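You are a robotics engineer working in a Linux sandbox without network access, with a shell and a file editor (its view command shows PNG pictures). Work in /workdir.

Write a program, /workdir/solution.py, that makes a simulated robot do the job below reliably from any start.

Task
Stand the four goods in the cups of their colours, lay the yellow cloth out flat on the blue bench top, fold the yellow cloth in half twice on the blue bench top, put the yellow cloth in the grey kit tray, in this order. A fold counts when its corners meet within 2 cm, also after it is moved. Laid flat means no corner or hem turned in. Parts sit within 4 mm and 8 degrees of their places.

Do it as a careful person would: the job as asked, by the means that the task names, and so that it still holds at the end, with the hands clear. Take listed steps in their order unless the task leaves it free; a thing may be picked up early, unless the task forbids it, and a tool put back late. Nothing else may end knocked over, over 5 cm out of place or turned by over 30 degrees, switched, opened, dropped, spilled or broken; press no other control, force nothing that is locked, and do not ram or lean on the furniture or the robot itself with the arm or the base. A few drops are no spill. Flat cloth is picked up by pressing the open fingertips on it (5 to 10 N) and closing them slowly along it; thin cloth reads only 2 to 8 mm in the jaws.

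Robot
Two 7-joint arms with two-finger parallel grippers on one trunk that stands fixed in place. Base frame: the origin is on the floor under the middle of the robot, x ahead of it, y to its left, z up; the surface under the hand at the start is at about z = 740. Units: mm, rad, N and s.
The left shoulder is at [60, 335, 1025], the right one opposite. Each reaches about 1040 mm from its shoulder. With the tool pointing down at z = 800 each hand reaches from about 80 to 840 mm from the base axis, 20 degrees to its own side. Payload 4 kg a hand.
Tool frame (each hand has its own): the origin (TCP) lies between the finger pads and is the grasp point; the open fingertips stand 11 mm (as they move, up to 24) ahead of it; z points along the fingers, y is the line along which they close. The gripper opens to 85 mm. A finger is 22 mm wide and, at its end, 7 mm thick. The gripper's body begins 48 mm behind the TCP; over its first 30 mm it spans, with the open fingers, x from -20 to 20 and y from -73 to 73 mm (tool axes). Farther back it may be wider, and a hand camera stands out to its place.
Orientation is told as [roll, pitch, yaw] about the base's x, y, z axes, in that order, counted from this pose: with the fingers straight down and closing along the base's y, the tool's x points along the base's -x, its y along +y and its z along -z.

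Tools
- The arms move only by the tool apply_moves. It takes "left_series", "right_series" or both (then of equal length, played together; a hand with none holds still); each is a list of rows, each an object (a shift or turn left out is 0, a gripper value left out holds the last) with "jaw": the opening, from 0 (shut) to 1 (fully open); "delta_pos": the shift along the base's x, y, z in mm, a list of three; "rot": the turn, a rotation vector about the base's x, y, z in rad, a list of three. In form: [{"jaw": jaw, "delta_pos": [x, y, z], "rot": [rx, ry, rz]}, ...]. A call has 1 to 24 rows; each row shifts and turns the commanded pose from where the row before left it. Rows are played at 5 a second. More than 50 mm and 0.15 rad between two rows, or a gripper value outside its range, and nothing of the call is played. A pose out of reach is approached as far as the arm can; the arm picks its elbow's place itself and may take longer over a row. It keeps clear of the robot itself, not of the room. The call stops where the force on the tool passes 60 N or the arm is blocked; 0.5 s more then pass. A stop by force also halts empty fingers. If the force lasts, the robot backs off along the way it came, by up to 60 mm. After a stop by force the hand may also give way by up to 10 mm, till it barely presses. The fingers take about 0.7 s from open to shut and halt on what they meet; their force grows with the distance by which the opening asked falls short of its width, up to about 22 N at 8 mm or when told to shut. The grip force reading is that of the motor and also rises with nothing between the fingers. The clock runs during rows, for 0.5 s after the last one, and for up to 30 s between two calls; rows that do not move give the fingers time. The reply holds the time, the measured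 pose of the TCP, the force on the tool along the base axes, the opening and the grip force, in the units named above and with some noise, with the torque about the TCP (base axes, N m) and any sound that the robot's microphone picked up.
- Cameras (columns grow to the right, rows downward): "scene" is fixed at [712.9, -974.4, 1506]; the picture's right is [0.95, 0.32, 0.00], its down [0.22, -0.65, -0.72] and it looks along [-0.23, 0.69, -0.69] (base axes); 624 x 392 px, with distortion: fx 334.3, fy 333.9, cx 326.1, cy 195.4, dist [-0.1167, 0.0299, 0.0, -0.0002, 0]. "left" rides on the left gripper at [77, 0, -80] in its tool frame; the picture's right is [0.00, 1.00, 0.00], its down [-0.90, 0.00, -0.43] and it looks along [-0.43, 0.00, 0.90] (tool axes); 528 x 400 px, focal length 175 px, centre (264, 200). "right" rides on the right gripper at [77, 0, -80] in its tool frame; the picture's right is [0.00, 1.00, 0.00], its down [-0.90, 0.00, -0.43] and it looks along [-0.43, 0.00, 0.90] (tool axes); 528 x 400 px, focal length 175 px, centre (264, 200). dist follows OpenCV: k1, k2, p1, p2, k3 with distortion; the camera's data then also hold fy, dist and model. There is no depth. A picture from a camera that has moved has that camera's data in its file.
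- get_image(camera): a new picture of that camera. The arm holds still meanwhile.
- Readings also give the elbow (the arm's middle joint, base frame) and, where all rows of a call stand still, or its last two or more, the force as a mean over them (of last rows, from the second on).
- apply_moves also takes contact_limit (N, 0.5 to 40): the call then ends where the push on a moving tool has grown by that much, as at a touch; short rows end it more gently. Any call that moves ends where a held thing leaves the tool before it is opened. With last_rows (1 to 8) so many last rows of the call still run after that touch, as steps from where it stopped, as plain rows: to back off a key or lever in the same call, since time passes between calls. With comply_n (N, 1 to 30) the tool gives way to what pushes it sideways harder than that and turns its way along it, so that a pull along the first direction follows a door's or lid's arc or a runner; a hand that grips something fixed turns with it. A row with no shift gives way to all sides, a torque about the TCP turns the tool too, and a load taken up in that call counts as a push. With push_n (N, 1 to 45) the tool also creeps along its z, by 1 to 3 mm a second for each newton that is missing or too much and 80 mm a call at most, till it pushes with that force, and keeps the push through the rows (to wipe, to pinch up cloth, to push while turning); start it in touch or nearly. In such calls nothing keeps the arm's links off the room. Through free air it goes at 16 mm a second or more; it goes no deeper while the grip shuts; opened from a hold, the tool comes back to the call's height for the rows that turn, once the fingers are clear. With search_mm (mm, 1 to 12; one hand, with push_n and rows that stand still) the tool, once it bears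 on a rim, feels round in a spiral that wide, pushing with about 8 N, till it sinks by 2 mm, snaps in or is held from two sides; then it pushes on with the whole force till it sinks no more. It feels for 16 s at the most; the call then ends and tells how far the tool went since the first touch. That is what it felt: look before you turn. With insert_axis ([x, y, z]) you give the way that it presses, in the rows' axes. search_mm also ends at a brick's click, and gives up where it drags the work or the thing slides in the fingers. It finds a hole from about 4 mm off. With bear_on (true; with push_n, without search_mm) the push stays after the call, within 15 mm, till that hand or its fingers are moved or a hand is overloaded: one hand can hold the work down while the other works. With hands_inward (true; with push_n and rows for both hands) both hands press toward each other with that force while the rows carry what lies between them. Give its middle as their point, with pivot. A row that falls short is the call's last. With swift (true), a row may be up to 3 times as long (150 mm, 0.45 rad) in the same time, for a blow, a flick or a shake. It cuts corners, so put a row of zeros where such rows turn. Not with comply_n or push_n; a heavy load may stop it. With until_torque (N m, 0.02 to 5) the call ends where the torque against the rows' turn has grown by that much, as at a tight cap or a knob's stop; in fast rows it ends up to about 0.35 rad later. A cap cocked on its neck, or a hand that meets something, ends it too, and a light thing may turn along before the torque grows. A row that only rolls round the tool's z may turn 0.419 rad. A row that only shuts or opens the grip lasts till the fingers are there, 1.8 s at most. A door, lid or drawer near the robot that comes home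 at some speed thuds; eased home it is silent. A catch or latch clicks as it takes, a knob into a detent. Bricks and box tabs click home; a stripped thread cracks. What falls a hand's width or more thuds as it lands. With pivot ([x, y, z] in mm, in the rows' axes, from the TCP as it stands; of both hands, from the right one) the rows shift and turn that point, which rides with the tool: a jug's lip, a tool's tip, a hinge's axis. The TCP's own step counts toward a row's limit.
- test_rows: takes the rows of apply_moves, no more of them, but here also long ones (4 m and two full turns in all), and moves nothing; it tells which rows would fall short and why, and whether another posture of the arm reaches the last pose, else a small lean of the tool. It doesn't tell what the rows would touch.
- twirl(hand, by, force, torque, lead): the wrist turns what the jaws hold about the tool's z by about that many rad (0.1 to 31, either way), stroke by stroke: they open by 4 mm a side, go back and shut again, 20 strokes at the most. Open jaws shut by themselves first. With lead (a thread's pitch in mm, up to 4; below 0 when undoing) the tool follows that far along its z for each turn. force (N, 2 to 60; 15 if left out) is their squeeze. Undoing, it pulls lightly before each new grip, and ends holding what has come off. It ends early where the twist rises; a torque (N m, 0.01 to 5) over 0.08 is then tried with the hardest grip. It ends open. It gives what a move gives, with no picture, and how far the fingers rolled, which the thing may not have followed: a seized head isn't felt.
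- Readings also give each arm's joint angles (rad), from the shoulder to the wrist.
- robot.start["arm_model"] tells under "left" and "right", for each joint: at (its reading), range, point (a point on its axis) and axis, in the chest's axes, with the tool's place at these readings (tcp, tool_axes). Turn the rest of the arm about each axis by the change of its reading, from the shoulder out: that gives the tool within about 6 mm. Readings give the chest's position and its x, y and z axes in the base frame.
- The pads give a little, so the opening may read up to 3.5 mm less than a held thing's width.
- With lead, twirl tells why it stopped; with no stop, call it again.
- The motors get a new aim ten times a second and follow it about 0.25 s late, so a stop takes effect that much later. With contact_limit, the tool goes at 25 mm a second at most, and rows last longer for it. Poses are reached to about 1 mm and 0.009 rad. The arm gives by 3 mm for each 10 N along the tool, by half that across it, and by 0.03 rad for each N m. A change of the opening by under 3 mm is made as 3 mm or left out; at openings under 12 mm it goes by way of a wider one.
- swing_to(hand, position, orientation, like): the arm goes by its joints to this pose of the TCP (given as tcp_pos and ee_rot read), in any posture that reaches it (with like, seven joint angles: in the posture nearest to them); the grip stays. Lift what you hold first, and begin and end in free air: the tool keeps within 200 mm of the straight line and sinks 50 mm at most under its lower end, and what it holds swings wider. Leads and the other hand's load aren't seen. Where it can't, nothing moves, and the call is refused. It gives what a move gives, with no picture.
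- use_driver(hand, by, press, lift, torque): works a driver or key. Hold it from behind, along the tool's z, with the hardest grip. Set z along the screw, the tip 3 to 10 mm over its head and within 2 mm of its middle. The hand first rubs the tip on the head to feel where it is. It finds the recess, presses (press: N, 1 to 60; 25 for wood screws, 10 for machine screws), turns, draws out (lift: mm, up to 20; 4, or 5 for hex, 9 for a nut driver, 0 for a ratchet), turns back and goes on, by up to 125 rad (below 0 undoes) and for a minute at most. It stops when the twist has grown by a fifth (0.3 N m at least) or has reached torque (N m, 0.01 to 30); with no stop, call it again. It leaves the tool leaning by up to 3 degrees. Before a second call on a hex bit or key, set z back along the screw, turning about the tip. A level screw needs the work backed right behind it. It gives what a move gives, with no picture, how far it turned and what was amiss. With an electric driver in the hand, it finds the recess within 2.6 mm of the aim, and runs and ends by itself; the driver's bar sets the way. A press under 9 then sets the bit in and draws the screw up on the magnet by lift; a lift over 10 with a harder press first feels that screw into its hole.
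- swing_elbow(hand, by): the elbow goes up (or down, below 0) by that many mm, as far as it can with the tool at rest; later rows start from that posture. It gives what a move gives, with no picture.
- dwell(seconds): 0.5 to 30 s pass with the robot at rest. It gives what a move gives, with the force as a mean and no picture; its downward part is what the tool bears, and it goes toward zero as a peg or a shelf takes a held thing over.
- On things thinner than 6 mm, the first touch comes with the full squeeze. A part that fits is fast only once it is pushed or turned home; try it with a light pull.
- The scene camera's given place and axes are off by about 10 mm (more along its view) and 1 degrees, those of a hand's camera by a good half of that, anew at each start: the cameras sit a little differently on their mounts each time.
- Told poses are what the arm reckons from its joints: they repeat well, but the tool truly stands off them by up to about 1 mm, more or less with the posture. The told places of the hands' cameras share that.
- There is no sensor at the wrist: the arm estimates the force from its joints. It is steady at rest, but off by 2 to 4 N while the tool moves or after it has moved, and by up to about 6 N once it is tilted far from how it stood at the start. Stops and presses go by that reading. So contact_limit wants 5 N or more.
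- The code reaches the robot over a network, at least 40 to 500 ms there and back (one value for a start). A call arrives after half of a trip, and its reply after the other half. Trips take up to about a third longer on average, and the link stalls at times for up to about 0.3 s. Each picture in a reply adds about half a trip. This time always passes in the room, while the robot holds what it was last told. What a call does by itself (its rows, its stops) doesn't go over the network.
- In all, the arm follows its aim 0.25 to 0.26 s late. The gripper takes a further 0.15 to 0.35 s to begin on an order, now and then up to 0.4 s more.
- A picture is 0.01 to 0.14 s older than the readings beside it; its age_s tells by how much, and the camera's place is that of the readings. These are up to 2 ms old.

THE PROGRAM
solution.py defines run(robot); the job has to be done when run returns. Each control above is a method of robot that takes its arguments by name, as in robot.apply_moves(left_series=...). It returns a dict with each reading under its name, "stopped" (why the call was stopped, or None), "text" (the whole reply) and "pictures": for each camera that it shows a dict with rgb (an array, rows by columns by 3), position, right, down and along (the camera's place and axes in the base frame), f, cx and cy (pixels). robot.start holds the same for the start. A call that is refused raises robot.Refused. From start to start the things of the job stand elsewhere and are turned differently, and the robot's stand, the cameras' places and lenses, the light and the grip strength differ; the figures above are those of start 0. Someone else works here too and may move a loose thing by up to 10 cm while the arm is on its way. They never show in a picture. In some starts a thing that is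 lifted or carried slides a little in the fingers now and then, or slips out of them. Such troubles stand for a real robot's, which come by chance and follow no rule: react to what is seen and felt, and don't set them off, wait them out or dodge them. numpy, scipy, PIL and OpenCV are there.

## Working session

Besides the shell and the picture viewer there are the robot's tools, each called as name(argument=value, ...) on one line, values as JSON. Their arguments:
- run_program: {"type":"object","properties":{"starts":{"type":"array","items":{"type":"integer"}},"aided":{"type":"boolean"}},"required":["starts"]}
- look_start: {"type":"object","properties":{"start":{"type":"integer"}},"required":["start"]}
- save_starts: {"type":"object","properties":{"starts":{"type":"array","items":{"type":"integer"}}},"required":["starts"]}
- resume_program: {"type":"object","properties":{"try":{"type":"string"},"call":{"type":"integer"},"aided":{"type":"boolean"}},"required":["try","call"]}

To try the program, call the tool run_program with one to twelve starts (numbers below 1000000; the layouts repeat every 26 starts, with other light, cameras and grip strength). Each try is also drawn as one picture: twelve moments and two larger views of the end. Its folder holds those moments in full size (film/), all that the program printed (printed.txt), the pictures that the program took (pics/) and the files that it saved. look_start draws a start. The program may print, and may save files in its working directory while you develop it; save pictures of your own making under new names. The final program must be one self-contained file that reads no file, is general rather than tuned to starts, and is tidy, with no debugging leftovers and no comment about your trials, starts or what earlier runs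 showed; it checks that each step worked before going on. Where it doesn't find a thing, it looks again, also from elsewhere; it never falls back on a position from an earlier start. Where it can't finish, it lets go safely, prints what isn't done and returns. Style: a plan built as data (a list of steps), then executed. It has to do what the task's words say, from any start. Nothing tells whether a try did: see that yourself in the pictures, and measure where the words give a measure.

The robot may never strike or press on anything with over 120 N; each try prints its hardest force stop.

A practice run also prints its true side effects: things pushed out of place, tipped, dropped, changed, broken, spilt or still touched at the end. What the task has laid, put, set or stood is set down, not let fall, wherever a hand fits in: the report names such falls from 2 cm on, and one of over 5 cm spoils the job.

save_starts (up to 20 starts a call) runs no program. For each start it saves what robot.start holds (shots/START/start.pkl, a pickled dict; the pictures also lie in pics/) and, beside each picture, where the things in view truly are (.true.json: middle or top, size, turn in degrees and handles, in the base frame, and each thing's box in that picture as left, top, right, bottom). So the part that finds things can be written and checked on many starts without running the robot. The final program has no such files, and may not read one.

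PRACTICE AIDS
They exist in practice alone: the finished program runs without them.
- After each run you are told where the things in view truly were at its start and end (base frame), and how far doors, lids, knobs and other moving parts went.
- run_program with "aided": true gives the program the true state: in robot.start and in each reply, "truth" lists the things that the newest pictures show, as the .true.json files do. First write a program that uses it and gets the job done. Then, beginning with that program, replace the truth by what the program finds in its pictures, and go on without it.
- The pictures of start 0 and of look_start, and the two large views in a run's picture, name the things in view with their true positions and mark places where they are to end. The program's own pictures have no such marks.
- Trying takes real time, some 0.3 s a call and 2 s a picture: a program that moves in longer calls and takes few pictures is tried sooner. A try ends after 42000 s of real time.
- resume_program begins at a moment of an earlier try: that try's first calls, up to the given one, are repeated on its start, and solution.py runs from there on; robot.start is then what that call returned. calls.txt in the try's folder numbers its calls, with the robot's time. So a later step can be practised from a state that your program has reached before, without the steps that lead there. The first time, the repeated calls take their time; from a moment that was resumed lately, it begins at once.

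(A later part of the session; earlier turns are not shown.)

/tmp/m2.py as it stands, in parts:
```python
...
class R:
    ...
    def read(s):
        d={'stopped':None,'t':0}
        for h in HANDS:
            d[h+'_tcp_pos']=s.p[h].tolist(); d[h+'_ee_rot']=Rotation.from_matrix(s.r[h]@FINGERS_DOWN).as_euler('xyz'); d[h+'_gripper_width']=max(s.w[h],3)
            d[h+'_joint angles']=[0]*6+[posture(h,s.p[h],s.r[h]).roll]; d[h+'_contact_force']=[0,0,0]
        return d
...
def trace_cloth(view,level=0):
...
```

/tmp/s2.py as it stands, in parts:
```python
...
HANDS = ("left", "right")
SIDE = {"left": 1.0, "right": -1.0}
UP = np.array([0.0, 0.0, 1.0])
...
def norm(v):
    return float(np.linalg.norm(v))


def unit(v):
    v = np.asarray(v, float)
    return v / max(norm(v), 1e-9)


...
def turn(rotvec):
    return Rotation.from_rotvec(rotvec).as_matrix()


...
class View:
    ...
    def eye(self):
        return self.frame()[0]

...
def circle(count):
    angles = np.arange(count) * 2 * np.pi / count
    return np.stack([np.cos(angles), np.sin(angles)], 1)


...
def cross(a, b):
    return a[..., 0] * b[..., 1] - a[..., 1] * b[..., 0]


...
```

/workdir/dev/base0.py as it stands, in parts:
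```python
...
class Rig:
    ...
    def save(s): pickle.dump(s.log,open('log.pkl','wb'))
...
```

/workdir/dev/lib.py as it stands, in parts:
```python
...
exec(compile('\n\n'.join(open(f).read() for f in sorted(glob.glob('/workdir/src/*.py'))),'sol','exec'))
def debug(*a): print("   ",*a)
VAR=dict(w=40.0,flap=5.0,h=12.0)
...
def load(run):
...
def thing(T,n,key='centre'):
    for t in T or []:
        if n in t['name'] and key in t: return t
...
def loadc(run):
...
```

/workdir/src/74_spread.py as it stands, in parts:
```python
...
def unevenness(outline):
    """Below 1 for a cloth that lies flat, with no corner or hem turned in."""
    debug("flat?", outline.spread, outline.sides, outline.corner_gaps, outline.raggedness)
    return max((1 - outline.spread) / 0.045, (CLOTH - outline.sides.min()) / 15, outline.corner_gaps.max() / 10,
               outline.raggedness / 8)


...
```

```bash
cd /workdir && cat > dev/story.py <<'EOF'
# usage: story.py NNN : one line per start with the sequence of actions and the unevenness after each
import sys,re,glob; sys.path.insert(0,'/workdir/dev'); from lib import *
def debug(*a): pass
def events(run):
    L,cams,V,b,t=loadc(run); txt=open(f'/workdir/runs/{run}/dbg.txt').read().split('\n'); out=[]; act=dict(kind='start'); var={}
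    for l in txt:
        m=re.match(r'## (seen|folded|stowed) call (\d+)',l)
        if m:
            v=[v for v in V if v.i<=int(m[2])][-1]; o,_=trace_cloth(v); tr=thing(v.truth,'cloth','own_corners')
            out.append(dict(act,label=m[1],o=o,v=v,c=np.array(tr['own_corners']) if tr else None,t=v.state['t'])); act=dict(kind='-')
        elif l.startswith('## var'): var=eval(l[7:],{'np':np})
        elif l.startswith('## hold'):
            m=re.match(r"## hold \d+ (\{.*?\}) span (\S+) lay \[.*?\] \[(.*?)\] (\d+) (\w+) slack (\S+)",l)
            act=dict(kind=m[5],var=var,grips=eval(m[1],{'np':np}),span=float(m[2]),d=np.array(m[3].split(),float),travel=int(m[4]),slack=float(m[6]))
        elif l.startswith('## stroke'): act=dict(kind='tow',ways=np.array(eval(re.match(r'## stroke (\[.*\]) comfort',l)[1])))
        elif 'pinched' in l:
            act['jaws']=eval(re.search(r'\[.*?\]',l)[0])
            if min(act['jaws'])<=0.7 or max(act['jaws'])>=18: act['kind']+='MISS'
        elif 'another try' in l: act['kind']+='!'+l[32:52]
    return out
if __name__=='__main__':
    for d in sorted(glob.glob(f'/workdir/runs/{sys.argv[1]}_start*')):
        E=events(os.path.basename(d)); s=''
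        for e in E:
            if not e['o']: s+=' none'; continue
            u=unevenness(e['o']); k=e['kind']; k={'tip':'T','length':'L','edge':'E','tow':'w','start':'S'}.get(k,k)
            if k=='E' and e['var'].get('kind'): k+=e['var']['kind'][0]+str(int(e['var']['flap']))+':'
            s+=f" {k}{e['o'].spread*100:.0f}"+(f"({u:.1f})" if e['o'].spread>0.9 else '')+('*' if u<1 else '')
        print(os.path.basename(d)[4:],'t%d'%E[0]['t'] if E else '',s)
EOF
python3 dev/story.py 021
```

```text
    flat? 0.21691311620667383 [147.42 242.99 147.42 242.99] [33.57 30.34 81.69  8.21] 72.44826962706324
    flat? 0.28246772175718743 [127.16 348.63 127.16 348.63] [64.85 14.15 31.15 64.22] 54.78034153310894
    flat? 0.3084628596127571 [299.33 144.4  347.98  86.06] [19.64 13.39 54.75 12.68] 25.624073862499444
    flat? 0.3557895293768034 [375.46 147.68 375.46 147.68] [98.14 60.76 32.26 30.63] 73.23564748061558
    flat? 0.527718595033064 [368.51 252.66 240.53 130.44] [12.2  13.89 19.01  6.55] 12.740758463009719
    flat? 0.4956262888731525 [236.31 192.24 162.33 358.01] [14.48  1.44  8.01  5.06] 19.196502368016315
    flat? 0.5284404462664375 [141.84 298.42 196.21 333.6 ] [ 6.55 22.06  0.88  8.76] 20.310078524780256
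    flat? 0.4524578490252991 [182.78 265.62 142.33 330.84] [18.98 32.88  1.21  2.27] 30.001643184143397
    flat? 0.39386959644268466 [146.96 224.25 159.7  351.91] [40.47  5.39  2.1   9.94] 23.25450810435176
    flat? 0.9101395150138424 [303.28 293.33 296.62 317.08] [ 7.63 12.08 11.51  8.72] 10.60809668590923
    flat? 0.9855817290799567 [316.5  307.35 313.56 315.12] [4.74 2.75 5.11 5.52] 5.003100767058426
    flat? 0.947385950333324 [310.36 315.67 317.35 289.83] [8.14 6.56 8.87 3.6 ] 12.379515186325856
    flat? 0.9858592240030932 [313.24 311.6  316.27 312.65] [6.82 2.3  5.7  4.87] 5.504033691061184
    flat? 0.9059443349237566 [314.7  334.99 312.58 249.85] [ 2.88 18.52  9.16 11.64] 14.771535633990277
    flat? 0.9974900468667806 [314.88 318.37 318.69 309.33] [5.08 7.53 4.43 6.95] 5.23470746163827
    flat? 0.9814572691244372 [306.22 316.92 315.69 311.12] [5.2  5.14 4.32 7.41] 4.66740855535166
    flat? 0.8962108702770549 [290.02 304.65 316.43 282.63] [5.42 3.68 9.48 8.72] 11.767516539130904
    flat? 0.9283000786595107 [305.69 307.39 313.46 288.21] [3.91 7.88 6.37 6.03] 8.571644247428075
    flat? 0.9305037032945896 [311.02 292.17 311.83 296.53] [1.38 3.75 6.   5.46] 21.07154488908587
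    flat? 0.936293537049302 [313.33 312.24 314.36 281.43] [1.43 3.25 2.47 5.27] 14.610776379460216
    flat? 0.4779285781427013 [210.06 384.25 210.06 384.25] [ 52.03  69.31 152.89  17.23] 104.9278045824116
    flat? 0.5956789898720267 [287.62 312.85 287.62 312.85] [155.49  47.57   6.04   3.03] 112.64191997592748
    flat? 0.6651555133051038 [309.79 293.71 309.79 293.71] [138.7   58.72   4.83   8.28] 97.74417376617606
start36 t119  S22 T28 length!stopped in row 20 (l31 T36 length!stopped in row 22 (l53 T50 length!stopped in row 21 (l53 T45 L39 Ea5:91(2.0) w99(0.6)* Ep5:95(1.7) w99(0.7)* Ei5:91(4.3) w100(0.8)* edgeMISS98(0.7)* Ep12:90 w93(1.8) w93(2.6) w94(2.2) T48 L60 Ep5:67
    flat? 0.1846039609684707 [246.99  91.62 167.32 103.34] [34.91 19.15  7.7   4.91] 18.284078153535464
    flat? 0.4710483164211986 [185.07 163.91 346.46 312.66] [ 8.19 11.34  3.76 75.52] 26.669204996849814
    flat? 0.48314466966018876 [233.5  310.93 233.5  310.93] [114.19  44.08  15.48   5.36] 88.40151896186431
    flat? 0.49651080054845975 [ 74.47 317.74 248.75 340.31] [ 2.47  6.3  12.04 20.73] 14.081319986788934
    flat? 0.4996784374603783 [ 78.46 317.9  246.37 336.08] [ 1.4   6.59  9.28 22.42] 14.745184746007858
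    flat? 0.49576336856754155 [239.61 316.18 239.61 316.18] [127.9   27.12  18.84  16.18] 94.2612860111308
    flat? 0.5029783251183124 [ 78.49 315.65 249.39 340.07] [ 1.5   7.11  9.63 25.1 ] 14.718630377257988
    flat? 0.9173965567633903 [321.21 311.93 270.71 316.22] [19.55  6.88 22.63  3.18] 21.356080007824488
    flat? 0.9875651037095359 [314.32 311.78 315.28 313.27] [2.65 5.44 5.43 6.38] 4.902191632783376
    flat? 0.9859055931030561 [315.7  310.34 312.6  314.36] [4.4  6.05 5.19 5.97] 4.24141065548181
    flat? 0.9222841768717605 [302.7  317.16 315.74 281.21] [ 5.78  9.02 11.14  8.04] 15.316472491354055
    flat? 0.9687265403557643 [306.93 311.77 313.71 311.76] [9.96 5.74 6.71 6.27] 6.874062974268618
    flat? 0.9919715796446162 [315.92 310.98 315.12 314.99] [4.77 5.   4.92 5.6 ] 4.7952682881640385
    flat? 0.9003492521860887 [309.14 261.65 315.25 323.85] [30.52  7.88  7.42  9.33] 22.048276612994663
    flat? 0.9875194684037021 [313.15 306.85 314.85 320.83] [9.13 6.41 2.49 6.31] 6.701758042108436
    flat? 0.9863849207444924 [314.71 313.43 314.81 314.16] [24.05  4.    3.99  4.65] 21.66962317490593
    flat? 0.9779958593018534 [314.55 312.22 312.57 311.99] [22.02  4.82  3.76  5.  ] 19.57981852506066
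    flat? 0.9678334294648361 [309.2  310.91 317.73 306.64] [14.67  5.15  4.49  5.76] 11.726310422494779
    flat? 0.9759384347198705 [316.64 298.93 315.5  315.68] [ 6.73 17.72  3.78  4.72] 14.02760747916114
    flat? 1.0005297950143663 [315.48 313.52 315.98 316.73] [6.29 3.57 4.04 3.91] 4.191479460805883
    flat? 0.9757933768346724 [315.11 311.82 316.23 305.16] [10.92  5.52  6.23  4.73] 8.396147671554061
    flat? 0.9775657581188696 [308.62 314.88 313.51 311.88] [ 5.2  10.54  5.81  5.49] 8.408749031294498
    flat? 0.9959929470273989 [316.32 315.98 314.94 312.16] [3.65 7.6  4.8  4.68] 5.349917055350439
    flat? 0.9634313610278261 [320.75 310.02 304.09 313.21] [ 9.32  4.89 14.07 29.42] 22.14480302699137
    flat? 0.9971150620787393 [314.96 314.17 315.67 316.95] [4.47 8.23 6.79 5.77] 6.794741293625966
    flat? 0.987826111937505 [315.06 313.61 308.23 318.32] [4.91 7.43 5.05 6.13] 5.824966926174991
    flat? 0.9448829518381842 [296.02 312.87 313.43 306.8 ] [ 8.03 11.12  9.03  9.6 ] 12.349453963625924
    flat? 0.9874068319995812 [309.27 315.77 317.68 311.8 ] [5.91 9.57 5.13 6.12] 7.037927315978028
    flat? 0.9901353756699275 [311.29 314.56 317.09 312.42] [3.57 8.68 4.31 4.42] 5.727182438520517
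    flat? 0.9537337208964043 [316.73 310.35 300.75 312.35] [ 8.13  9.04 14.08 19.68] 14.49025070272141
    flat? 0.9922268861324433 [315.39 313.34 313.77 316.41] [5.23 5.95 9.16 7.55] 7.7130161567071855
    flat? 0.9934818176261772 [315.61 312.88 315.45 314.4 ] [4.78 6.79 7.71 4.57] 5.9294524236353015
start43 t128  S18 T47 L48 edgeMISS50 edgeMISS50 edgeMISS50 edgeMISS50 Ea5:92(3.0) w99(0.6)* edgeMISS99(0.6)* Ep12:92(2.3) w97(1.0)* w99(0.6)* Ei5:90(3.6) w99(0.9)* w99(2.7) w98(2.4) edgeMISS97(1.5) w98(1.8) w100(0.6)* Ep5:98(1.1) w98(1.1) w100(0.8)* Ea5:96(2.9) w100(0.8)* edgeMISS99(0.7)* Ep20:94(1.5) w99(1.0)* w99(0.9)* Ea5:95(2.0) w99(1.0)* w99(0.8)*
    flat? 0.21442596866032146 [220.72 115.61 240.88  81.01] [ 6.87 22.47 11.43 11.06] 15.761793610405947
    flat? 0.39959717596336763 [379.11 159.1  379.11 159.1 ] [98.62 46.36 46.16 14.6 ] 79.52393265384424
    flat? 0.39859217839178923 [378.66 158.85 378.66 158.85] [98.09 46.26 45.87 14.89] 79.21221679993354
    flat? 0.3972101621016245 [378.54 158.61 378.54 158.61] [98.14 46.35 45.88 15.29] 79.07805089491605
    flat? 0.4151173930565837 [387.18 174.57 387.18 174.57] [111.7   88.82  28.05  24.93] 80.28420490050338
    flat? 0.5441948564073915 [313.84 282.89 313.84 282.89] [ 20.45  27.7  161.81   8.96] 117.40711930232249
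    flat? 0.4220663822112336 [380.84 185.71 380.84 185.71] [99.96 97.49  9.77 35.61] 77.91976072982965
    flat? 0.49876198056096055 [385.64 124.49 233.48 246.12] [25.75 27.84 10.99 21.98] 25.455857053659294
    flat? 0.4743064254880014 [196.05 391.28 196.05 391.28] [ 41.3   83.48 133.53  13.86] 95.23810728808164
    flat? 0.4492965137606899 [390.15 221.37 105.13 226.26] [18.33 19.11  3.4   1.26] 26.683778572617804
    flat? 0.5464461009735768 [205.83 199.71 257.4  297.31] [ 4.43 16.64  8.88 27.03] 14.998669336975592
    flat? 0.3561040212274816 [379.61 188.6  102.98 202.14] [25.54 19.2   3.17  5.34] 37.295476120728935
    flat? 0.593338697153431 [195.71 254.56 231.66 317.06] [12.2   1.99  2.87 15.73] 21.650102291146787
    flat? 0.7528938988727348 [267.11 297.6  279.74 265.65] [10.43 25.86  9.29 18.91] 19.87609145125118
    flat? 0.865470133004405 [301.52 307.52 314.14 262.99] [ 7.04 17.94  5.03 28.19] 18.8872840227985
    flat? 0.8919510680017604 [315.3  315.03 311.2  260.47] [ 5.78 12.83  4.78 26.71] 18.532151458907457
    flat? 0.8848187195136548 [312.38 302.7  312.63 264.83] [ 8.55  9.38  3.72 27.48] 19.3500483606078
    flat? 0.3156572336079479 [146.97 327.13 146.97 327.13] [17.28 47.72 26.01 92.31] 67.55800445518271
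    flat? 0.33800318970402865 [165.49 311.82 165.49 311.82] [31.78 40.97 96.03 26.03] 68.7744378026684
    flat? 0.729278578234047 [294.25 212.82 294.43 286.59] [ 7.91 24.52  2.57  2.93] 17.689365031942195
start44 t162  start!try: stopped in row 21 T40 length!stopped in row 14 (l40 tip!stopped in row 12 (l40 T42 L54 T42 length!left hand out of rea50 T47 length!stopped in row 13 (l45 T55 L36 Ea5:59 Ei5:75 w87 w89 edgeMISS88 edge!the cloth slipped ou32 T34 L73
    flat? 0.2199770518201889 [241.8  129.3  221.6   65.11] [12.15 24.27 13.26  3.06] 14.620513346746558
    flat? 0.362617460488203 [148.38 380.83 148.38 380.83] [ 3.82 79.76 76.72 51.08] 61.285631727925036
    flat? 0.5800939900225324 [294.64 308.75 294.64 308.75] [161.26  43.35   3.01   4.13] 117.9183806649205
    flat? 0.7374549780801485 [303.5  282.63 305.04 200.35] [3.61 8.69 4.85 0.67] 16.12940419306385
    flat? 0.7621588210087814 [311.17 290.19 312.81 200.51] [3.27 7.51 3.27 1.58] 7.352047801529728
    flat? 0.771840354988021 [206.36 311.12 287.39 316.95] [1.07 3.89 5.72 1.88] 8.344266199180305
    flat? 0.781419677556772 [307.09 294.05 322.34 206.6 ] [3.88 5.66 2.1  0.71] 9.551548391737079
    flat? 0.5791556548334134 [277.29 313.29 277.29 313.29] [158.79  34.99   9.71   3.16] 113.19924023667696
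    flat? 0.5697775400083411 [265.34 319.89 265.34 319.89] [148.18  33.    14.87   4.48] 107.40329343151512
    flat? 0.6286358239153872 [208.63 296.05 207.96 306.89] [ 8.08 25.67  4.9  10.55] 25.44041029568
    flat? 0.4931502590009128 [212.07 381.76 212.07 381.76] [ 47.44  72.67 138.81   1.72] 98.1288116586424
    flat? 0.48541024329259974 [211.59 381.78 211.59 381.78] [ 44.44  75.78 138.94   1.92] 97.83695913008988
    flat? 0.516090722417298 [312.27 286.53 312.27 286.53] [188.52  35.69   2.99  18.01] 134.16082947057347
    flat? 0.5060677399809791 [305.23 284.02 305.23 284.02] [183.82  34.37   6.63  13.49] 130.3242243562895
    flat? 0.9679764670803241 [314.85 317.29 306.7  303.62] [ 3.95 23.04  5.62  0.78] 15.255494884790101
    flat? 0.9747790018849001 [313.86 307.4  309.61 315.2 ] [20.42  4.66  0.56  2.9 ] 14.285192172693089
    flat? 0.9829215888997764 [313.93 311.32 311.62 314.16] [21.69  3.61  0.43  2.19] 14.657297775121503
    flat? 0.874811889784883 [308.34 329.56 313.37 243.44] [15.25 11.4  10.14 11.83] 11.410079309497801
    flat? 0.9066947760949406 [312.51 326.29 309.83 262.87] [18.34  7.61  8.73 11.09] 13.14794900915994
    flat? 0.9749375367597232 [310.42 310.76 313.31 312.47] [19.33  4.03  1.05  5.56] 13.240890000090282
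    flat? 0.9743676413711719 [308.88 310.34 313.75 312.68] [18.48  3.79  0.7   5.81] 13.046909720277238
    flat? 0.9828508532978287 [309.99 315.7  315.73 310.49] [ 4.32 20.12  5.09  1.44] 13.843380568479377
    flat? 0.9340400419419528 [311.88 306.82 315.76 280.19] [18.79  2.97  0.83  4.21] 26.314442960577246
start45 t139  S22 T36 L58 Ep5:74 w76 w77 w78 L58 edgeMISS57 edge!stopped in row 5 (le63 T49 lengthMISS49 L52 edgeMISS51 Ea5:97(2.3) w97(2.0) w98(2.2) Ei5:87 w91(3.5) tow!stopped in row 5 (le97(1.9) w97(1.8) w98(2.0) Ep5:93(3.3)
    flat? 0.21256251251686775 [ 87.2  228.48 147.25 170.06] [ 7.23  5.32 46.11  8.65] 25.66044037835353
    flat? 0.4716620619659058 [293.32 198.65 139.31 495.36] [109.98  11.75   0.68  45.22] 40.99810530219065
    flat? 0.46626353915381075 [275.41 208.13 132.4  468.75] [97.31 17.21  0.47 42.55] 37.35176687066969
    flat? 0.48976613741424124 [273.5  292.96 273.5  292.96] [157.31  42.46   3.15  20.55] 111.80368588268144
    flat? 0.4658724809447418 [244.44 295.47 244.44 295.47] [131.57  49.63  13.62  12.77] 96.90501931533196
    flat? 0.5719318979070626 [285.09 306.97 285.09 306.97] [ 48.03 124.97  32.75   8.04] 95.9334937164026
    flat? 0.48269561698216606 [138.59 203.5  240.89 348.29] [ 4.37  2.38  9.21 11.41] 34.53479929470018
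    flat? 0.7468283396574785 [255.43 314.67 223.62 306.4 ] [ 6.73 14.42  2.42  3.73] 9.760147587879556
    flat? 0.8294474802239044 [262.06 311.74 268.31 310.58] [ 2.36  7.13  2.3  10.07] 8.066437341946354
    flat? 0.8427340109452651 [310.72 276.38 310.23 260.27] [6.72 2.73 0.78 0.16] 8.13245149945666
    flat? 0.8687679588357748 [314.81 292.15 313.51 257.26] [6.85 0.99 3.56 0.7 ] 5.024596544014885
    flat? 0.8532703926142119 [314.87 283.29 313.12 255.44] [7.15 2.25 5.24 1.5 ] 6.944344047417496
    flat? 0.8993418184695823 [314.31 313.78 317.72 254.03] [5.08 1.72 5.41 0.8 ] 6.116528276191211
    flat? 0.9390166475881107 [313.75 320.75 318.11 272.69] [4.04 1.3  8.   2.66] 5.488680429321003
    flat? 0.9260613611971957 [315.04 308.95 313.18 274.24] [5.18 1.47 3.53 2.83] 10.199443135256436
    flat? 0.8795910982883501 [285.08 313.83 274.29 313.44] [ 3.08 10.89  9.49  5.13] 11.55345127399426
    flat? 0.9096018767462314 [313.73 285.82 314.34 287.96] [4.31 1.28 2.02 3.77] 9.691016040668483
    flat? 0.918786817468647 [314.24 291.52 313.3  286.91] [4.07 1.6  4.24 2.76] 18.591970679493333
    flat? 0.9791394395787055 [312.65 316.06 315.52 306.99] [ 3.46  0.64  5.45 16.61] 14.807781955146647
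    flat? 0.9932642197844619 [313.42 314.85 316.53 311.36] [3.94 0.69 2.89 6.69] 4.661717583541027
    flat? 0.9698012671703714 [303.59 312.23 314.4  312.62] [7.61 4.48 3.31 4.92] 5.828816344814401
    flat? 0.9153602855470004 [312.23 260.57 318.63 323.62] [11.78 10.22  1.13 12.76] 11.51590818222365
    flat? 0.9851800877584631 [312.5  314.59 308.74 316.02] [5.6  4.38 3.14 2.71] 3.8885115868753934
    flat? 0.9797233884345405 [314.21 310.61 308.68 317.12] [ 6.34 18.54  1.39  9.38] 12.431998372793945
    flat? 0.9887806310013767 [315.96 311.29 311.66 316.28] [ 4.76 16.1   2.45  5.8 ] 10.757516897579382
    flat? 0.9936889989965748 [314.9  312.99 311.27 317.5 ] [4.19 8.71 1.1  5.6 ] 5.925722770949954
    flat? 0.9442858388539459 [292.76 309.46 317.66 306.07] [ 4.57  1.67 14.    4.09] 9.053966465139554
start46 t133  S21 T47 lengthMISS47 L49 edgeMISS47 Ea5:57 L48 Ea5:75 w83 w84 w87 Ep12:85 w90 w94(2.8) w93(2.7) Ea5:88 w91(2.0) w92(2.3) w98(1.9) w99(0.7)* Ep12:97(0.8)* Ea5:92(3.6) w99(0.6)* Ep5:98(1.9) w99(1.6) w99(0.9)* Ep20:94(1.5)
    flat? 0.20644472957639454 [155.69 143.   244.07  93.15] [16.66 14.85 32.79 18.88] 17.605857833868757
    flat? 0.46712154157110286 [200.46 337.69 100.2  308.57] [ 1.96 34.3   0.57  4.61] 74.24690867744108
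    flat? 0.6358096994647655 [301.24 315.32 301.24 315.32] [151.88  47.01   3.48   4.61] 112.64576799146488
    flat? 0.8337949179200195 [316.36 285.25 292.6  260.9 ] [ 5.78  6.53  3.55 17.46] 22.90706453470904
    flat? 0.8561985176495017 [309.89 291.06 315.71 252.7 ] [4.74 4.08 9.96 8.16] 17.989267441357825
    flat? 0.9168064002868628 [311.79 285.29 310.3  296.45] [ 4.76  3.73  6.97 13.73] 22.370873273181942
    flat? 0.9138734783276734 [312.98 289.78 310.85 284.34] [5.27 6.06 5.97 9.88] 23.6701686708542
    flat? 0.8736114365906267 [241.86 312.44 327.04 310.22] [ 6.17  9.07 11.47 15.38] 10.095325792223383
    flat? 0.9816927379643008 [305.42 311.9  316.91 316.22] [5.41 5.47 3.5  5.47] 6.309756507310577
    flat? 0.9718194724938031 [306.92 304.07 316.64 316.61] [6.39 5.13 2.56 5.75] 7.6331141296156275
    flat? 0.9835735022127107 [309.33 310.18 315.05 316.85] [6.35 6.27 1.57 4.81] 7.206580583513058
    flat? 0.98920176193953 [311.57 311.12 315.95 315.87] [7.21 4.27 1.11 4.05] 7.573218995475778
    flat? 0.9967108111403975 [311.89 312.31 316.53 316.21] [2.48 3.51 1.33 3.69] 4.1823636009471095
    flat? 0.944490515861055 [305.49 291.46 315.42 316.15] [5.9  2.6  9.47 7.61] 10.581049276514907
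    flat? 0.9916357907528776 [312.57 313.04 314.86 314.46] [5.92 4.44 3.2  2.23] 3.9620196084520027
    flat? 0.937177135530944 [277.8  314.28 326.69 316.89] [ 5.17 28.48  9.37 11.43] 26.445746826163923
    flat? 0.9942356302324418 [312.99 317.33 316.4  311.58] [6.91 4.2  4.63 4.19] 4.870807450010232
    flat? 0.9814777818745867 [310.21 307.22 315.46 317.52] [5.16 5.07 3.89 5.69] 3.742253460034839
    flat? 0.87772337474683 [300.2  257.17 315.34 317.47] [12.74  1.78  5.61 10.41] 10.128242922754547
    flat? 0.9856262647149746 [308.28 311.68 315.44 315.43] [6.42 3.22 4.71 3.41] 4.891099918036832
    flat? 0.9529133937759194 [299.47 311.08 312.   312.67] [ 4.13 20.44  4.98  8.73] 14.909953820450653
    flat? 0.9826683091829251 [311.46 311.58 315.08 313.05] [ 3.85 18.19  1.84  6.71] 13.203771059567623
    flat? 0.9899576146974486 [314.04 310.93 314.77 314.56] [ 2.64 11.85  1.79  5.24] 8.321897293300973
    flat? 0.9920341922721617 [314.95 312.36 313.02 313.66] [2.58 5.75 1.4  5.28] 4.256516544295188
    flat? 0.9491437684179411 [309.03 297.17 307.23 316.28] [ 4.25  5.92  3.43 13.33] 10.80796375241494
    flat? 0.9861756914698803 [310.43 313.79 312.69 314.58] [7.46 4.18 5.05 2.39] 5.167407149972699
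    flat? 0.9489379048114305 [309.15 316.48 312.55 299.25] [32.04  5.46  9.4   6.72] 24.399235421851078
    flat? 0.9854967233479149 [309.3  314.66 314.14 313.5 ] [9.8  3.42 5.16 5.78] 7.57938036906169
    flat? 0.9909145348350914 [310.42 315.52 314.42 313.51] [3.67 2.6  4.24 5.51] 3.6509683306310197
    flat? 0.9832623402395891 [306.1  315.56 318.15 310.07] [2.92 3.07 2.83 6.17] 4.323687870764996
start47 t123  S21 T47 L64 Ep5:83 w86 w92(2.8) w91(3.0) Ei5:87 w98(0.8)* edgeMISS97(1.0)* w98(0.9)* w99(0.9)* w100(0.5)* Ep5:94(1.6) w99(0.6)* Ea5:94(3.3) w99(0.7)* edgeMISS98(0.6)* Ep20:88 w99(0.6)* Ep12:95(2.0) w98(1.8) w99(1.2) w99(0.6)* Ep20:95(1.4) w99(0.7)* Ea5:95(3.2) w99(1.0)* w99(0.6)* edgeMISS98(0.6)*
    flat? 0.26606399016673016 [182.47 201.43 111.99 184.23] [21.1  19.34 14.27 19.38] 20.415249205487825
    flat? 0.3743642866953236 [344.76 162.94 344.76 162.94] [94.43 13.65 83.78 20.5 ] 76.39179509653711
    flat? 0.42132091852811465 [263.36 101.61 180.6  341.13] [22.72  6.32  8.73  5.53] 40.339192781640925
    flat? 0.6364431928804287 [291.85 259.63 323.64 165.89] [ 7.53  2.15 34.92  1.9 ] 23.1703552312166
    flat? 0.6852558557313717 [328.16 270.41 313.16 166.22] [14.19  5.32 17.29  2.15] 11.958643491427345
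    flat? 0.949193848908506 [303.   314.09 309.39 306.42] [11.89 14.65  3.82 10.66] 10.221238694786734
    flat? 0.9841030442149732 [313.35 309.31 314.41 314.46] [ 4.38 14.18  2.08  5.72] 9.543924019620151
    flat? 0.9815182161097363 [313.53 312.03 311.52 312.2 ] [ 2.94 14.55  1.33  4.39] 10.081062753299921
    flat? 0.983062186894781 [312.86 311.21 313.2  313.27] [ 3.4  12.41  2.31  5.67] 8.439861483789853
    flat? 0.9209688467422948 [309.67 323.07 313.08 272.17] [ 3.05 20.2   4.39 22.74] 16.23994837757611
    flat? 0.984900763726644 [308.62 317.4  317.08 312.  ] [18.6   4.48 13.9   2.39] 13.75557830434135
    flat? 0.9862460609069545 [311.62 315.45 315.41 312.4 ] [15.8   3.61 13.25  0.78] 11.349814219059411
    flat? 0.9413578028617148 [313.26 290.21 306.57 314.37] [ 7.04 10.15  2.84 12.73] 10.273589530250511
    flat? 0.9840351278212334 [312.73 316.03 312.88 310.27] [ 6.39  3.82 18.77  0.57] 12.884607011990823
    flat? 0.9744697992849213 [314.07 314.23 308.73 308.51] [ 6.27  3.74 18.03  1.65] 12.56422154405328
    flat? 0.9824333780882568 [311.33 312.06 314.25 312.5 ] [ 6.37  2.37 17.02  1.53] 11.646713669622413
    flat? 0.9150427173063399 [280.11 315.47 312.59 305.5 ] [12.37  7.75 18.79  8.06] 12.996471627300298
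    flat? 0.979646966174007 [306.16 317.53 319.3  309.13] [10.01  5.77 20.31  3.92] 13.406601598586185
    flat? 0.9859195994245971 [311.42 317.44 314.54 310.19] [ 4.37  5.77 17.31  1.19] 11.899607939603296
    flat? 0.9185495669203328 [319.3  270.04 307.12 320.21] [16.18 15.05  0.77  6.52] 14.475690150006503
    flat? 0.9812081093270647 [313.09 315.72 312.73 310.1 ] [ 4.67  6.09 21.74  0.96] 15.043316143083636
    flat? 0.9736602388535465 [314.64 314.14 308.34 308.52] [ 5.27  5.55 18.03  1.9 ] 12.607611622673064
start48 t237  start!ry: it does not go i!try: stopped in row !try: stopped in row 27 T37 L42 Ea5:64 Ep5:69 Ep20:95(1.5) w98(1.4) w98(1.5) w98(1.2) Ei5:92(2.9) w98(1.9) w99(1.6) Ep12:94(1.7) w98(1.9) w97(1.8) w98(1.7) Ep12:92(2.3) w98(2.0) w99(1.7) Ea5:92(3.0) w98(2.2) w97(1.8)
    flat? 0.21469069011711436 [134.37 157.01 281.54 109.66] [13.22  9.68 46.3  23.22] 19.035715906714252
    flat? 0.40155897580568206 [183.61 230.28 211.2  319.59] [ 8.99 26.58  9.2  44.53] 21.09130629354312
    flat? 0.5667013354957945 [128.08 315.19 255.72 305.55] [ 5.5  18.5  10.21 13.42] 15.51616354746248
    flat? 0.5599162150060404 [127.22 317.08 248.71 309.42] [ 4.41 17.29  9.63 14.53] 15.270090678830446
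    flat? 0.5693627679018777 [127.47 320.45 249.46 316.92] [ 3.46 15.9   7.03 15.27] 10.620832291316992
    flat? 0.9013674874739743 [288.   291.25 312.57 317.16] [ 9.94 15.18  9.67 10.01] 17.40620643354606
    flat? 0.9620262137689115 [308.46 303.42 312.87 315.13] [5.58 9.73 7.25 4.41] 18.542380990467883
    flat? 0.9927288790322621 [306.67 310.85 316.25 316.53] [ 4.66 13.82  7.24  4.42] 18.73209211362466
    flat? 0.9325219072460579 [290.48 302.61 313.98 310.41] [1.84 6.54 6.91 9.02] 7.6246937386795555
    flat? 0.8284003823220306 [281.78 296.94 301.24 274.49] [ 2.85 15.96  3.15 13.9 ] 15.906722917363611
    flat? 0.9307135920838606 [323.54 299.21 310.3  289.22] [ 4.7  19.84  2.44  3.46] 15.552096520246224
    flat? 0.8823391146740868 [304.93 306.87 268.97 307.74] [ 1.22  3.99 10.83  4.16] 10.971898962297292
    flat? 0.9200594771034172 [288.54 310.98 300.5  312.74] [ 1.78  8.04 22.05  3.25] 15.66448417982176
    flat? 0.9884245090353821 [313.83 305.99 313.6  317.35] [2.84 1.92 7.03 3.37] 11.608034195191982
    flat? 0.9792730549041228 [314.51 303.31 313.23 316.25] [7.79 2.92 7.05 3.27] 7.824574074455624
    flat? 0.9935732595706777 [316.74 314.25 312.04 315.15] [4.83 7.56 7.18 2.93] 6.126586411137102
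    flat? 0.9001948208579785 [286.23 292.67 314.16 312.77] [ 6.28 14.25 19.25 10.09] 13.281090665771785
    flat? 0.9087892616840426 [292.3  298.91 316.24 304.02] [ 7.61 17.13  6.45  9.42] 16.350886965349332
    flat? 0.9495525915109003 [311.53 287.   313.4  318.66] [3.6  5.96 3.09 7.66] 12.098685054846017
    flat? 0.9431822486149489 [297.5  294.74 316.29 317.66] [3.04 0.94 4.99 7.  ] 21.485202840833487
    flat? 0.8998136411586106 [268.11 302.   317.6  313.39] [5.21 3.72 8.63 9.74] 11.34609186472116
    flat? 0.9340260145686635 [292.88 293.61 316.48 316.66] [ 5.54 11.31  6.01  4.6 ] 11.139967601790444
    flat? 0.9835116411686398 [317.26 303.23 312.18 319.35] [ 4.32 12.68  2.86  3.88] 11.419226668670786
    flat? 0.9595057687903012 [312.79 296.23 308.41 319.89] [3.98 3.95 6.97 8.36] 6.907955314286904
    flat? 0.8601226739013996 [245.09 302.56 331.22 304.73] [ 8.69  8.38 15.19 11.19] 13.322843472057881
    flat? 0.936148451889259 [286.45 303.48 322.26 313.94] [ 6.36 10.94  7.21  6.56] 10.270327658700351
    flat? 0.9793360428877754 [320.82 296.9  315.39 316.99] [ 4.11 15.68  2.19  5.87] 10.85658437409623
    flat? 0.9735273688435188 [313.97 295.6  314.6  317.93] [3.13 3.65 3.08 8.15] 9.838804690651802
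    flat? 0.9709016973898081 [314.29 293.81 313.69 320.18] [6.57 2.34 3.23 8.39] 9.053368753284571
    flat? 0.9899975931819041 [315.93 302.81 316.58 318.63] [7.02 2.09 3.44 5.56] 8.458745183588267
start49 t139  start!ry: stopped in row 1!ry: stopped in row 1!ry: right hand out o!right hand out of re21 T40 L57 edgeMISS56 edgeMISS57 Ep5:90(2.2) w96(2.3) w99(2.3) Ep5:93(1.6) w83 w93(2.0) Ep12:88 w92(2.2) w99(1.5) edgeMISS98(1.0)* w99(0.8)* Ea5:90(2.2) w91(2.0) w95(1.9) w94(2.7) Ea5:90 w93(1.5) w98(1.4) w96(1.3) Ei5:86 w94(1.9) w98(1.6) w97(1.3) edgeMISS97(1.4) w99(1.1)
    flat? 0.20561387015564297 [164.46 138.9  246.48  87.33] [ 8.46 20.58 23.28 19.47] 16.614821568592593
    flat? 0.3291804617831057 [297.69 166.06 297.69 166.06] [99.36  3.73 15.98  3.58] 72.4634326934657
    flat? 0.3209286961051551 [330.14 158.29 330.14 158.29] [ 13.74   2.92  65.87 108.22] 76.15535757807609
    flat? 0.31177109192693914 [291.5  178.65 291.5  178.65] [114.62   2.6   26.84  15.62] 83.59817099437566
    flat? 0.3045616348570934 [160.08 326.54 160.08 326.54] [  2.81  69.86 107.65   5.02] 75.69392382991487
    flat? 0.4651054390882783 [201.51 282.6  196.4  197.67] [ 8.45 10.69  8.99  9.02] 15.157625806562534
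    flat? 0.35224951460880194 [164.81 308.73 164.81 308.73] [10.08 24.5  36.25 92.65] 66.4414613867728
    flat? 0.33463254725330416 [343.29 145.1  170.33 174.42] [40.86  5.2   3.82 15.18] 38.489707579832256
    flat? 0.37037719025212074 [300.93 181.62 300.93 181.62] [113.9    8.86  20.17  13.08] 85.15290231874614
    flat? 0.3492124003177889 [360.33 149.08 123.81 217.26] [39.31  6.28  2.48  3.35] 42.45022650853995
    flat? 0.4140349260330423 [185.35 350.35 185.35 350.35] [ 34.72  68.45 120.18   6.65] 84.3766849033391
    flat? 0.42868381697957103 [112.89 190.95 279.45 351.74] [ 7.51  9.92  6.78 17.65] 13.372720958344562
    flat? 0.46147728022677514 [309.04 254.78 309.04 254.78] [169.45  37.97  20.22   2.86] 120.07098381615921
    flat? 0.5904553933816595 [237.32 268.12 265.89 204.79] [11.57  0.88  5.35 14.28] 15.141212893133474
    flat? 0.4081723039061228 [356.14 197.96 356.14 197.96] [  5.15  14.23  95.67 116.58] 83.20295310542596
    flat? 0.34091045726603225 [176.28 324.74 140.79 329.07] [16.54 63.97 12.74 27.62] 26.373874943114664
    flat? 0.3825497879100083 [278.31 263.35 278.31 263.35] [179.79  11.32  12.07  19.75] 127.04544834796226
    flat? 0.4124390911293984 [385.03 232.25  97.6  194.34] [ 5.2   0.91 22.55 11.57] 36.73396389318253
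    flat? 0.46809253048569893 [384.24 179.42 144.27 250.16] [31.17  2.39 13.23  5.53] 25.365770939271695
    flat? 0.6480300407951554 [231.12 267.15 248.57 268.8 ] [20.7  15.92  2.24 10.03] 29.87830965374078
start50 t118  S21 T33 L32 T31 L30 Ea5:47 T35 L33 T37 L35 T41 lengthMISS43 L46 Ea5:59 L41 T34 L38 Ea5:41 L47 edge!the cloth slipped ou65
    flat? 0.26821134855123546 [190.36 257.47  84.27 206.25] [15.17 57.58 14.33 13.36] 27.781817555104965
    flat? 0.4045602273256892 [216.65 445.21  60.77 284.37] [ 6.01 47.14  5.9   1.83] 26.337535119107628
    flat? 0.5933042254807789 [313.68 311.97 313.68 311.97] [188.93  30.35   3.08   3.16] 134.95346094788002
    flat? 0.8769673626223529 [316.05 289.36 300.94 281.02] [ 8.69 11.16  7.37 22.81] 16.59390904247992
    flat? 0.9213114692486498 [314.94 283.82 310.89 303.97] [ 5.34  7.02  6.05 27.53] 20.48563465326863
    flat? 0.9996568486501216 [315.14 316.09 316.1  313.87] [4.78 3.89 4.35 5.03] 3.3023499233083555
    flat? 0.9737915427466332 [306.98 315.21 315.97 306.38] [4.64 6.05 6.93 4.92] 4.96485035683166
    flat? 0.9855826785415692 [316.76 315.57 305.55 315.44] [ 7.57 11.51  4.27  5.32] 8.787680787556852
    flat? 0.9979218618181998 [316.02 313.51 313.84 317.08] [6.39 6.99 3.97 5.53] 5.599222830992989
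    flat? 0.9735339509012655 [308.87 307.09 316.9  314.62] [ 6.19  4.94  9.12 14.4 ] 10.063994289916996
    flat? 0.9972222372772864 [309.76 315.57 319.55 315.54] [ 5.85  2.07  6.56 12.35] 8.87033678783889
    flat? 1.002004288343297 [313.54 314.18 318.19 316.12] [ 2.73  1.94  5.85 12.05] 8.271580242794895
    flat? 1.0003480397709297 [311.38 315.57 317.64 315.78] [ 2.38  1.75  6.11 11.92] 8.047039904357732
    flat? 0.9525218494976754 [318.22 312.72 290.7  311.62] [16.3   6.04  3.22  4.48] 10.952064787873756
    flat? 0.9944028203466508 [319.09 314.39 308.69 316.37] [12.77  4.51  2.19  6.68] 8.441406615818224
    flat? 0.9991907702446552 [316.99 313.47 315.62 314.95] [11.21  4.4   3.08  5.3 ] 7.734685679734349
    flat? 1.0030471975745512 [316.56 313.82 315.76 316.85] [11.93  3.88  2.11  5.74] 8.370702791742952
    flat? 1.0046111489544567 [317.37 315.81 313.58 316.79] [11.79  4.36  1.54  4.24] 8.347044316970022
    flat? 0.9517285049102822 [316.28 299.11 301.09 313.63] [ 8.7  14.67  2.96  4.7 ] 10.245838834128628
    flat? 0.9948746054856118 [318.37 313.15 309.88 317.03] [ 6.4  12.21  6.    4.19] 8.572810608306712
    flat? 0.9968823084645443 [318.57 313.87 311.41 315.54] [ 6.25 12.16  6.45  3.48] 8.615932555382313
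    flat? 1.001813292660307 [319.05 315.67 312.97 314.31] [ 6.54 12.49  4.81  2.9 ] 8.829488052294924
    flat? 0.9984710523787336 [317.53 313.99 311.45 316.46] [ 6.34 12.05  4.    2.42] 8.114484705664612
    flat? 0.9792163285740413 [310.79 313.69 312.61 311.76] [ 1.18  6.23 13.59  8.51] 9.455707833181405
start51 t148  S27 T40 length!stopped in row 21 (l59 Ep5:88 w92(2.8) w100(0.5)* Ep5:97(0.7)* Ep5:99(1.2) w100(0.7)* Ep12:97(1.4) w100(1.2) w100(1.2) w100(1.2) Ep20:95(1.6) w99(1.3) w100(1.1) w100(1.2) w100(1.2) Ep5:95(1.5) w99(1.2) w100(1.2) w100(1.2) w100(1.2) Ep5:98(1.4)
```

```bash
cd /workdir && sed -i 's/^def debug(\*a): print("   ",\*a)/def debug(*a):\n    if os.environ.get("D"): print("   ",*a)/' dev/lib.py && sed -i '/^def debug(\*a): pass/d' dev/story.py && sed -i 's/^VAR=dict.*/VAR=dict(w=40.0,flap=5.0,h=12.0,tol=1.0,gap=24.0)/' dev/lib.py && for s in 36 44 45 48 49 51; do echo "== $s"; grep -B1 "another try" runs/021_start$s/dbg.txt | grep -v "^--" | grep -v "^##" | cut -c1-250 | head -6; done
```

```text
== 36
87 t179.0 mv23  l[338, 389, 815] w3.2 F[1, 0, -1] e485 r[339, 114, 814] w3.2 F[-1, 0, 0] e-119 stopped in row 20 (left hand): the arm was blocked (upper arm on something outside); the commanded pose is now the measured one
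107 t249.9 mv22  l[311, 408, 793] w2.9 F[2, 0, 0] e475 r[310, 96, 792] w2.3 F[-2, -1, -1] e-126 stopped in row 22 (left hand): the arm was blocked (upper arm on something outside); the commanded pose is now the measured one
128 t315.9 mv23  l[323, 400, 801] w3.2 F[0, 1, 0] e477 r[321, 107, 801] w2.3 F[-1, 0, 0] e-111 stopped in row 21 (left hand): the arm was blocked (upper arm on something outside); the commanded pose is now the measured one
== 44
62 t124.1 mv21  r[417, -302, 834] w0.0 F[-2, 1, -1] e-255 stopped in row 16 (right hand): the held thing left the tool; the commanded pose is now the measured one
92 t202.3 mv14  l[464, 345, 912] w48.4 F[2, -2, 0] e485 r[516, -24, 915] w31.7 F[0, 0, -1] e-253 stopped in row 14 (left hand): the arm was blocked (upper arm on something outside); the commanded pose is now the measured one
96 t213.9 mv14  l[457, 274, 951] w48.4 F[2, 0, 0] e487 r[380, -419, 1020] w84.8 F[0, 1, -2] e-354 stopped in row 12 (left hand): the arm was blocked (upper arm on something outside); the commanded pose is now the measured one
132 t356.6 mv23  l[307, 311, 787] w4.9 F[1, 0, 1] e294 r[296, -6, 783] w2.3 F[-1, 0, 0] e-160  left hand out of reach, approached as far as the arm can: row 22 (row 22: joint 1, 7 at its end (1 is at the shoulder); short by 9.0 mm and 0.052 rad)
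150 t421.8 mv21  l[464, 414, 922] w4.3 F[1, 0, 2] e128 r[464, 88, 919] w2.3 F[-1, -1, -1] e-102 stopped in row 13 (left hand): the arm was blocked (arm near the other arm); the commanded pose is now the measured one
215 t619.3 mv21  l[623, 200, 777] w0.0 F[2, -1, 1] e100 r[686, 1, 778] w3.2 F[-1, 0, 1] e-194 
== 45
142 t373.7 mv7  l[744, 66, 767] w27.5 F[0, 1, 1] e197 r[746, -64, 771] w27.5 F[-1, -2, 1] e-159 stopped in row 5 (left hand): the arm was blocked (hand on the other arm); the commanded pose is now the measured one left hand out of reach, approached a
223 t624.5 mv5  l[446, 200, 866] w0.0 F[-1, 0, 1] e440 r[716, 177, 853] w0.0 F[0, 0, -2] e-114 stopped in row 5 (left hand): the arm was blocked; the commanded pose is now the measured one
== 48
    gap 40.63 [-1.1  0.6 -0.5]
88 t159.6 mv10  r[608, -98, 835] w25.2 F[0, -1, 0] e-302 stopped in row 10 (right hand): the held thing left the tool; the commanded pose is now the measured one
102 t184.8 mv11  r[600, -95, 834] w0.0 F[2, 1, -1] e-287 stopped in row 11 (right hand): the held thing left the tool; the commanded pose is now the measured one
== 49
34 t54.3 mv21  r[575, -51, 839] w0.0 F[-1, 1, 1] e-245 stopped in row 12 (right hand): the held thing left the tool; the commanded pose is now the measured one
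47 t77.2 mv21  r[434, -331, 838] w0.0 F[0, -1, 1] e-390 stopped in row 16 (right hand): the held thing left the tool; the commanded pose is now the measured one
68 t123.8 mv23  r[486, -353, 847] w27.3 F[0, 0, 0] e-522  right hand out of reach, approached as far as the arm can: row 23 (row 23: joint 7 at its end (1 is at the shoulder); short by 4.0 mm and 0.07 rad)
72 t130.0 mv14  l[400, 340, 1080] w85.3 F[0, 0, 0] e332 r[484, -351, 900] w50.8 F[1, -1, 1] e-613  right hand out of reach, approached as far as the arm can: row 1 (row 1: joint 6, 7 at its end (1 is at the shoulder); short by 9.0 mm and 0.0 rad)
== 51
84 t207.6 mv21  l[307, 414, 790] w8.1 F[-1, 0, 0] e476 r[305, 70, 789] w1.6 F[0, 0, 0] e-133 stopped in row 21 (left hand): the arm was blocked (upper arm on something outside); the commanded pose is now the measured one
```

```bash
cd /workdir
cat > dev/ikdata.py <<'EOF'
import sys; sys.path.insert(0,'/workdir/dev'); from lib import *
D=[]; model=None
for d in sorted(glob.glob('/workdir/runs/02[01]_start*')+glob.glob('/workdir/runs/019_start*')):
    L=pickle.load(open(d+'/log.pkl','rb')); last=L[0][1]; model=model or last['arm_model']
    for i,(n,r,k) in enumerate(L[1:],1):
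        if 'left_tcp_pos' not in r: continue
        if n=='apply_moves' and not r['stopped'] and not any('reach' in a for a in r) and 'push_n' not in k and 'contact_limit' not in k:
            for h in HANDS:
                D.append(dict(run=d[-11:],i=i,h=h,q0=np.array(last[h+'_joint angles']),q1=np.array(r[h+'_joint angles']),rows=k.get(h+'_series'),n=len(k.get('left_series') or k['right_series']),e0=np.array(last[h+'_elbow']),e1=np.array(r[h+'_elbow']),p1=np.array(r[h+'_tcp_pos']),r1=np.array(r[h+'_ee_rot']),dt=r['t']-last['t']))
        last=r
pickle.dump((model,D),open('/workdir/dev/ik.pkl','wb')); print(len(D))
for h in HANDS:
    print(h,{k:v for k,v in model[h].items() if k!='joints'})
    for j in model[h].get('joints',[]): print('  ',j)
still=[d for d in D if d['rows'] is None]; print('still',len(still),np.percentile([norm(d['e1']-d['e0']) for d in still],[50,90,100]))
EOF
python3 dev/ikdata.py | cut -c1-260
```

```text
9046
left {'at': [0.15464, 0.31643, -0.44104, 1.46904, 0.13509, 1.38649, 2.54085], 'range': [[-3.05433, 3.05433], [-2.19911, 2.19911], [-3.05433, 3.05433], [0.03491, 2.53073], [-3.05433, 3.05433], [-2.04204, 2.04204], [-3.05433, 3.05433]], 'point': [[60.0, 330.0, -
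right {'at': [-0.22881, 0.52273, -0.87424, 1.35769, 0.39619, 1.44094, 2.51275], 'range': [[-3.05433, 3.05433], [-2.19911, 2.19911], [-3.05433, 3.05433], [0.03491, 2.53073], [-3.05433, 3.05433], [-2.04204, 2.04204], [-3.05433, 3.05433]], 'point': [[60.0, -330.0
still 1542 [0.   0.   3.44]
```

```bash
cd /workdir && cat > dev/ikfit.py <<'EOF'
import sys; sys.path.insert(0,'/workdir/dev'); from lib import *
model,D=pickle.load(open('/workdir/dev/ik.pkl','rb'))
def rodr(a,t):
    K=np.array([[0,-a[2],a[1]],[a[2],0,-a[0]],[-a[1],a[0],0]]); return np.eye(3)+np.sin(t)*K+(1-np.cos(t))*K@K
M={h:{k:np.array(v,float) for k,v in model[h].items() if k in('at','range','point','axis','tcp','tool_axes')} for h in HANDS}
def fk(h,q):
    m=M[h]; R=np.eye(3); t=np.array([0,0,1025.]); P=[];A=[]
    for p,a,d in zip(m['point'],m['axis'],q-m['at']):
        P.append(R@p+t); A.append(R@a); R2=R@rodr(a,d); t=t+R@p-R2@p; R=R2
    tcp=R@m['tcp']+t; P=np.array(P);A=np.array(A)
    return tcp,R@m['tool_axes'].T,np.r_[np.cross(A,tcp-P).T/1000,A.T],P
def swivel(h,q):
    P=fk(h,q)[3]; s,e,w=P[1],P[3],P[5]; o=unit(w-s); u=unit(UP-o*o[2]); v=np.cross(u,o); return SIDE[h]*np.arctan2((e-s)@v,(e-s)@u)
def sim(d,null=None,W=np.ones(7)):
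    h=d['h']; q=d['q0'].copy(); p,R,_,_=fk(h,q)
    for row in d['rows']:
        for _ in range(2):
            p=p+np.array(row['delta_pos'])/2; R=turn(np.array(row['rot'])/2)@R
            for it in range(2):
                t,Q,J,_=fk(h,q); e=np.r_[(p-t)/1000,Rotation.from_matrix(R@Q.T).as_rotvec()]
                Ji=W[:,None]*J.T@np.linalg.inv(J*W@J.T+1e-6*np.eye(6)); q=q+Ji@e
                if null and it==0: q=q+(np.eye(7)-Ji@J)@null(h,q)
    return q
if __name__=='__main__':
    print({k:np.round(v,2).tolist() for k,v in M['left'].items() if k not in('range',)})
    rng=np.random.default_rng(0); S=[d for d in D if d['rows']]; S=[S[i] for i in rng.choice(len(S),700,replace=False)]
    out=[]
    for d in S:
        q=sim(d); out.append((SIDE[d['h']],d['n'],swivel(d['h'],d['q0']),swivel(d['h'],d['q1']),swivel(d['h'],q),*d['q1']))
    out=np.array(out); np.save('/tmp/ik.npy',out)
    for lo,hi in ((1,4),(5,12),(13,24)):
        o=out[(out[:,1]>=lo)&(out[:,1]<=hi)]; print(lo,hi,len(o),'change',np.percentile(abs(o[:,3]-o[:,2]),[50,90,99]),'resid',np.percentile(abs(o[:,3]-o[:,4]),[50,90,99]))
    im=np.full((800,1600,3),255,np.uint8)
    for o in out:
        c=(255,0,0) if o[0]>0 else (0,0,255)
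        cv2.circle(im,(int(400+o[11]*120),int(400-o[3]*300)),2,c,-1); cv2.circle(im,(int(1200+o[2]*300),int(400-(o[3]-o[4])*1000)),2,c,-1)
    for x in(400,1200): cv2.line(im,(x,0),(x,800),(0,0,0))
    cv2.line(im,(0,400),(1600,400),(0,0,0)); cv2.imwrite('/workdir/view/a.png',cv2.resize(im,None,fx=.7,fy=.7,interpolation=cv2.INTER_AREA))
EOF
time python3 dev/ikfit.py
```

```text
{'at': [0.15, 0.32, -0.44, 1.47, 0.14, 1.39, 2.54], 'point': [[60.0, 330.0, -128.4], [60.8, 335.3, 0.0], [126.5, 331.5, 199.9], [187.8, 316.1, 400.7], [353.3, 194.9, 363.3], [439.0, 135.9, 343.9], [438.8, 135.7, 176.4]], 'axis': [[0.0, 0.0, -1.0], [0.15, 0.99, 0.0], [0.31, -0.05, 0.95], [0.54, 0.83, -0.13], [0.81, -0.56, -0.18], [0.57, 0.82, -0.0], [-0.0, -0.0, -1.0]], 'tcp': [438.8, 135.6, 34.4], 'tool_axes': [[-1.0, 0.0, 0.0], [0.0, 1.0, -0.0], [-0.0, -0.0, -1.0]]}
1 4 155 change [0.   0.01 0.03] resid [0.   0.01 0.02]
5 12 255 change [0.01 0.2  0.62] resid [0.   0.02 0.29]
13 24 290 change [0.15 0.36 0.73] resid [0.01 0.04 0.33]
real	0m10.196s
user	0m9.936s
sys	0m0.088s
```

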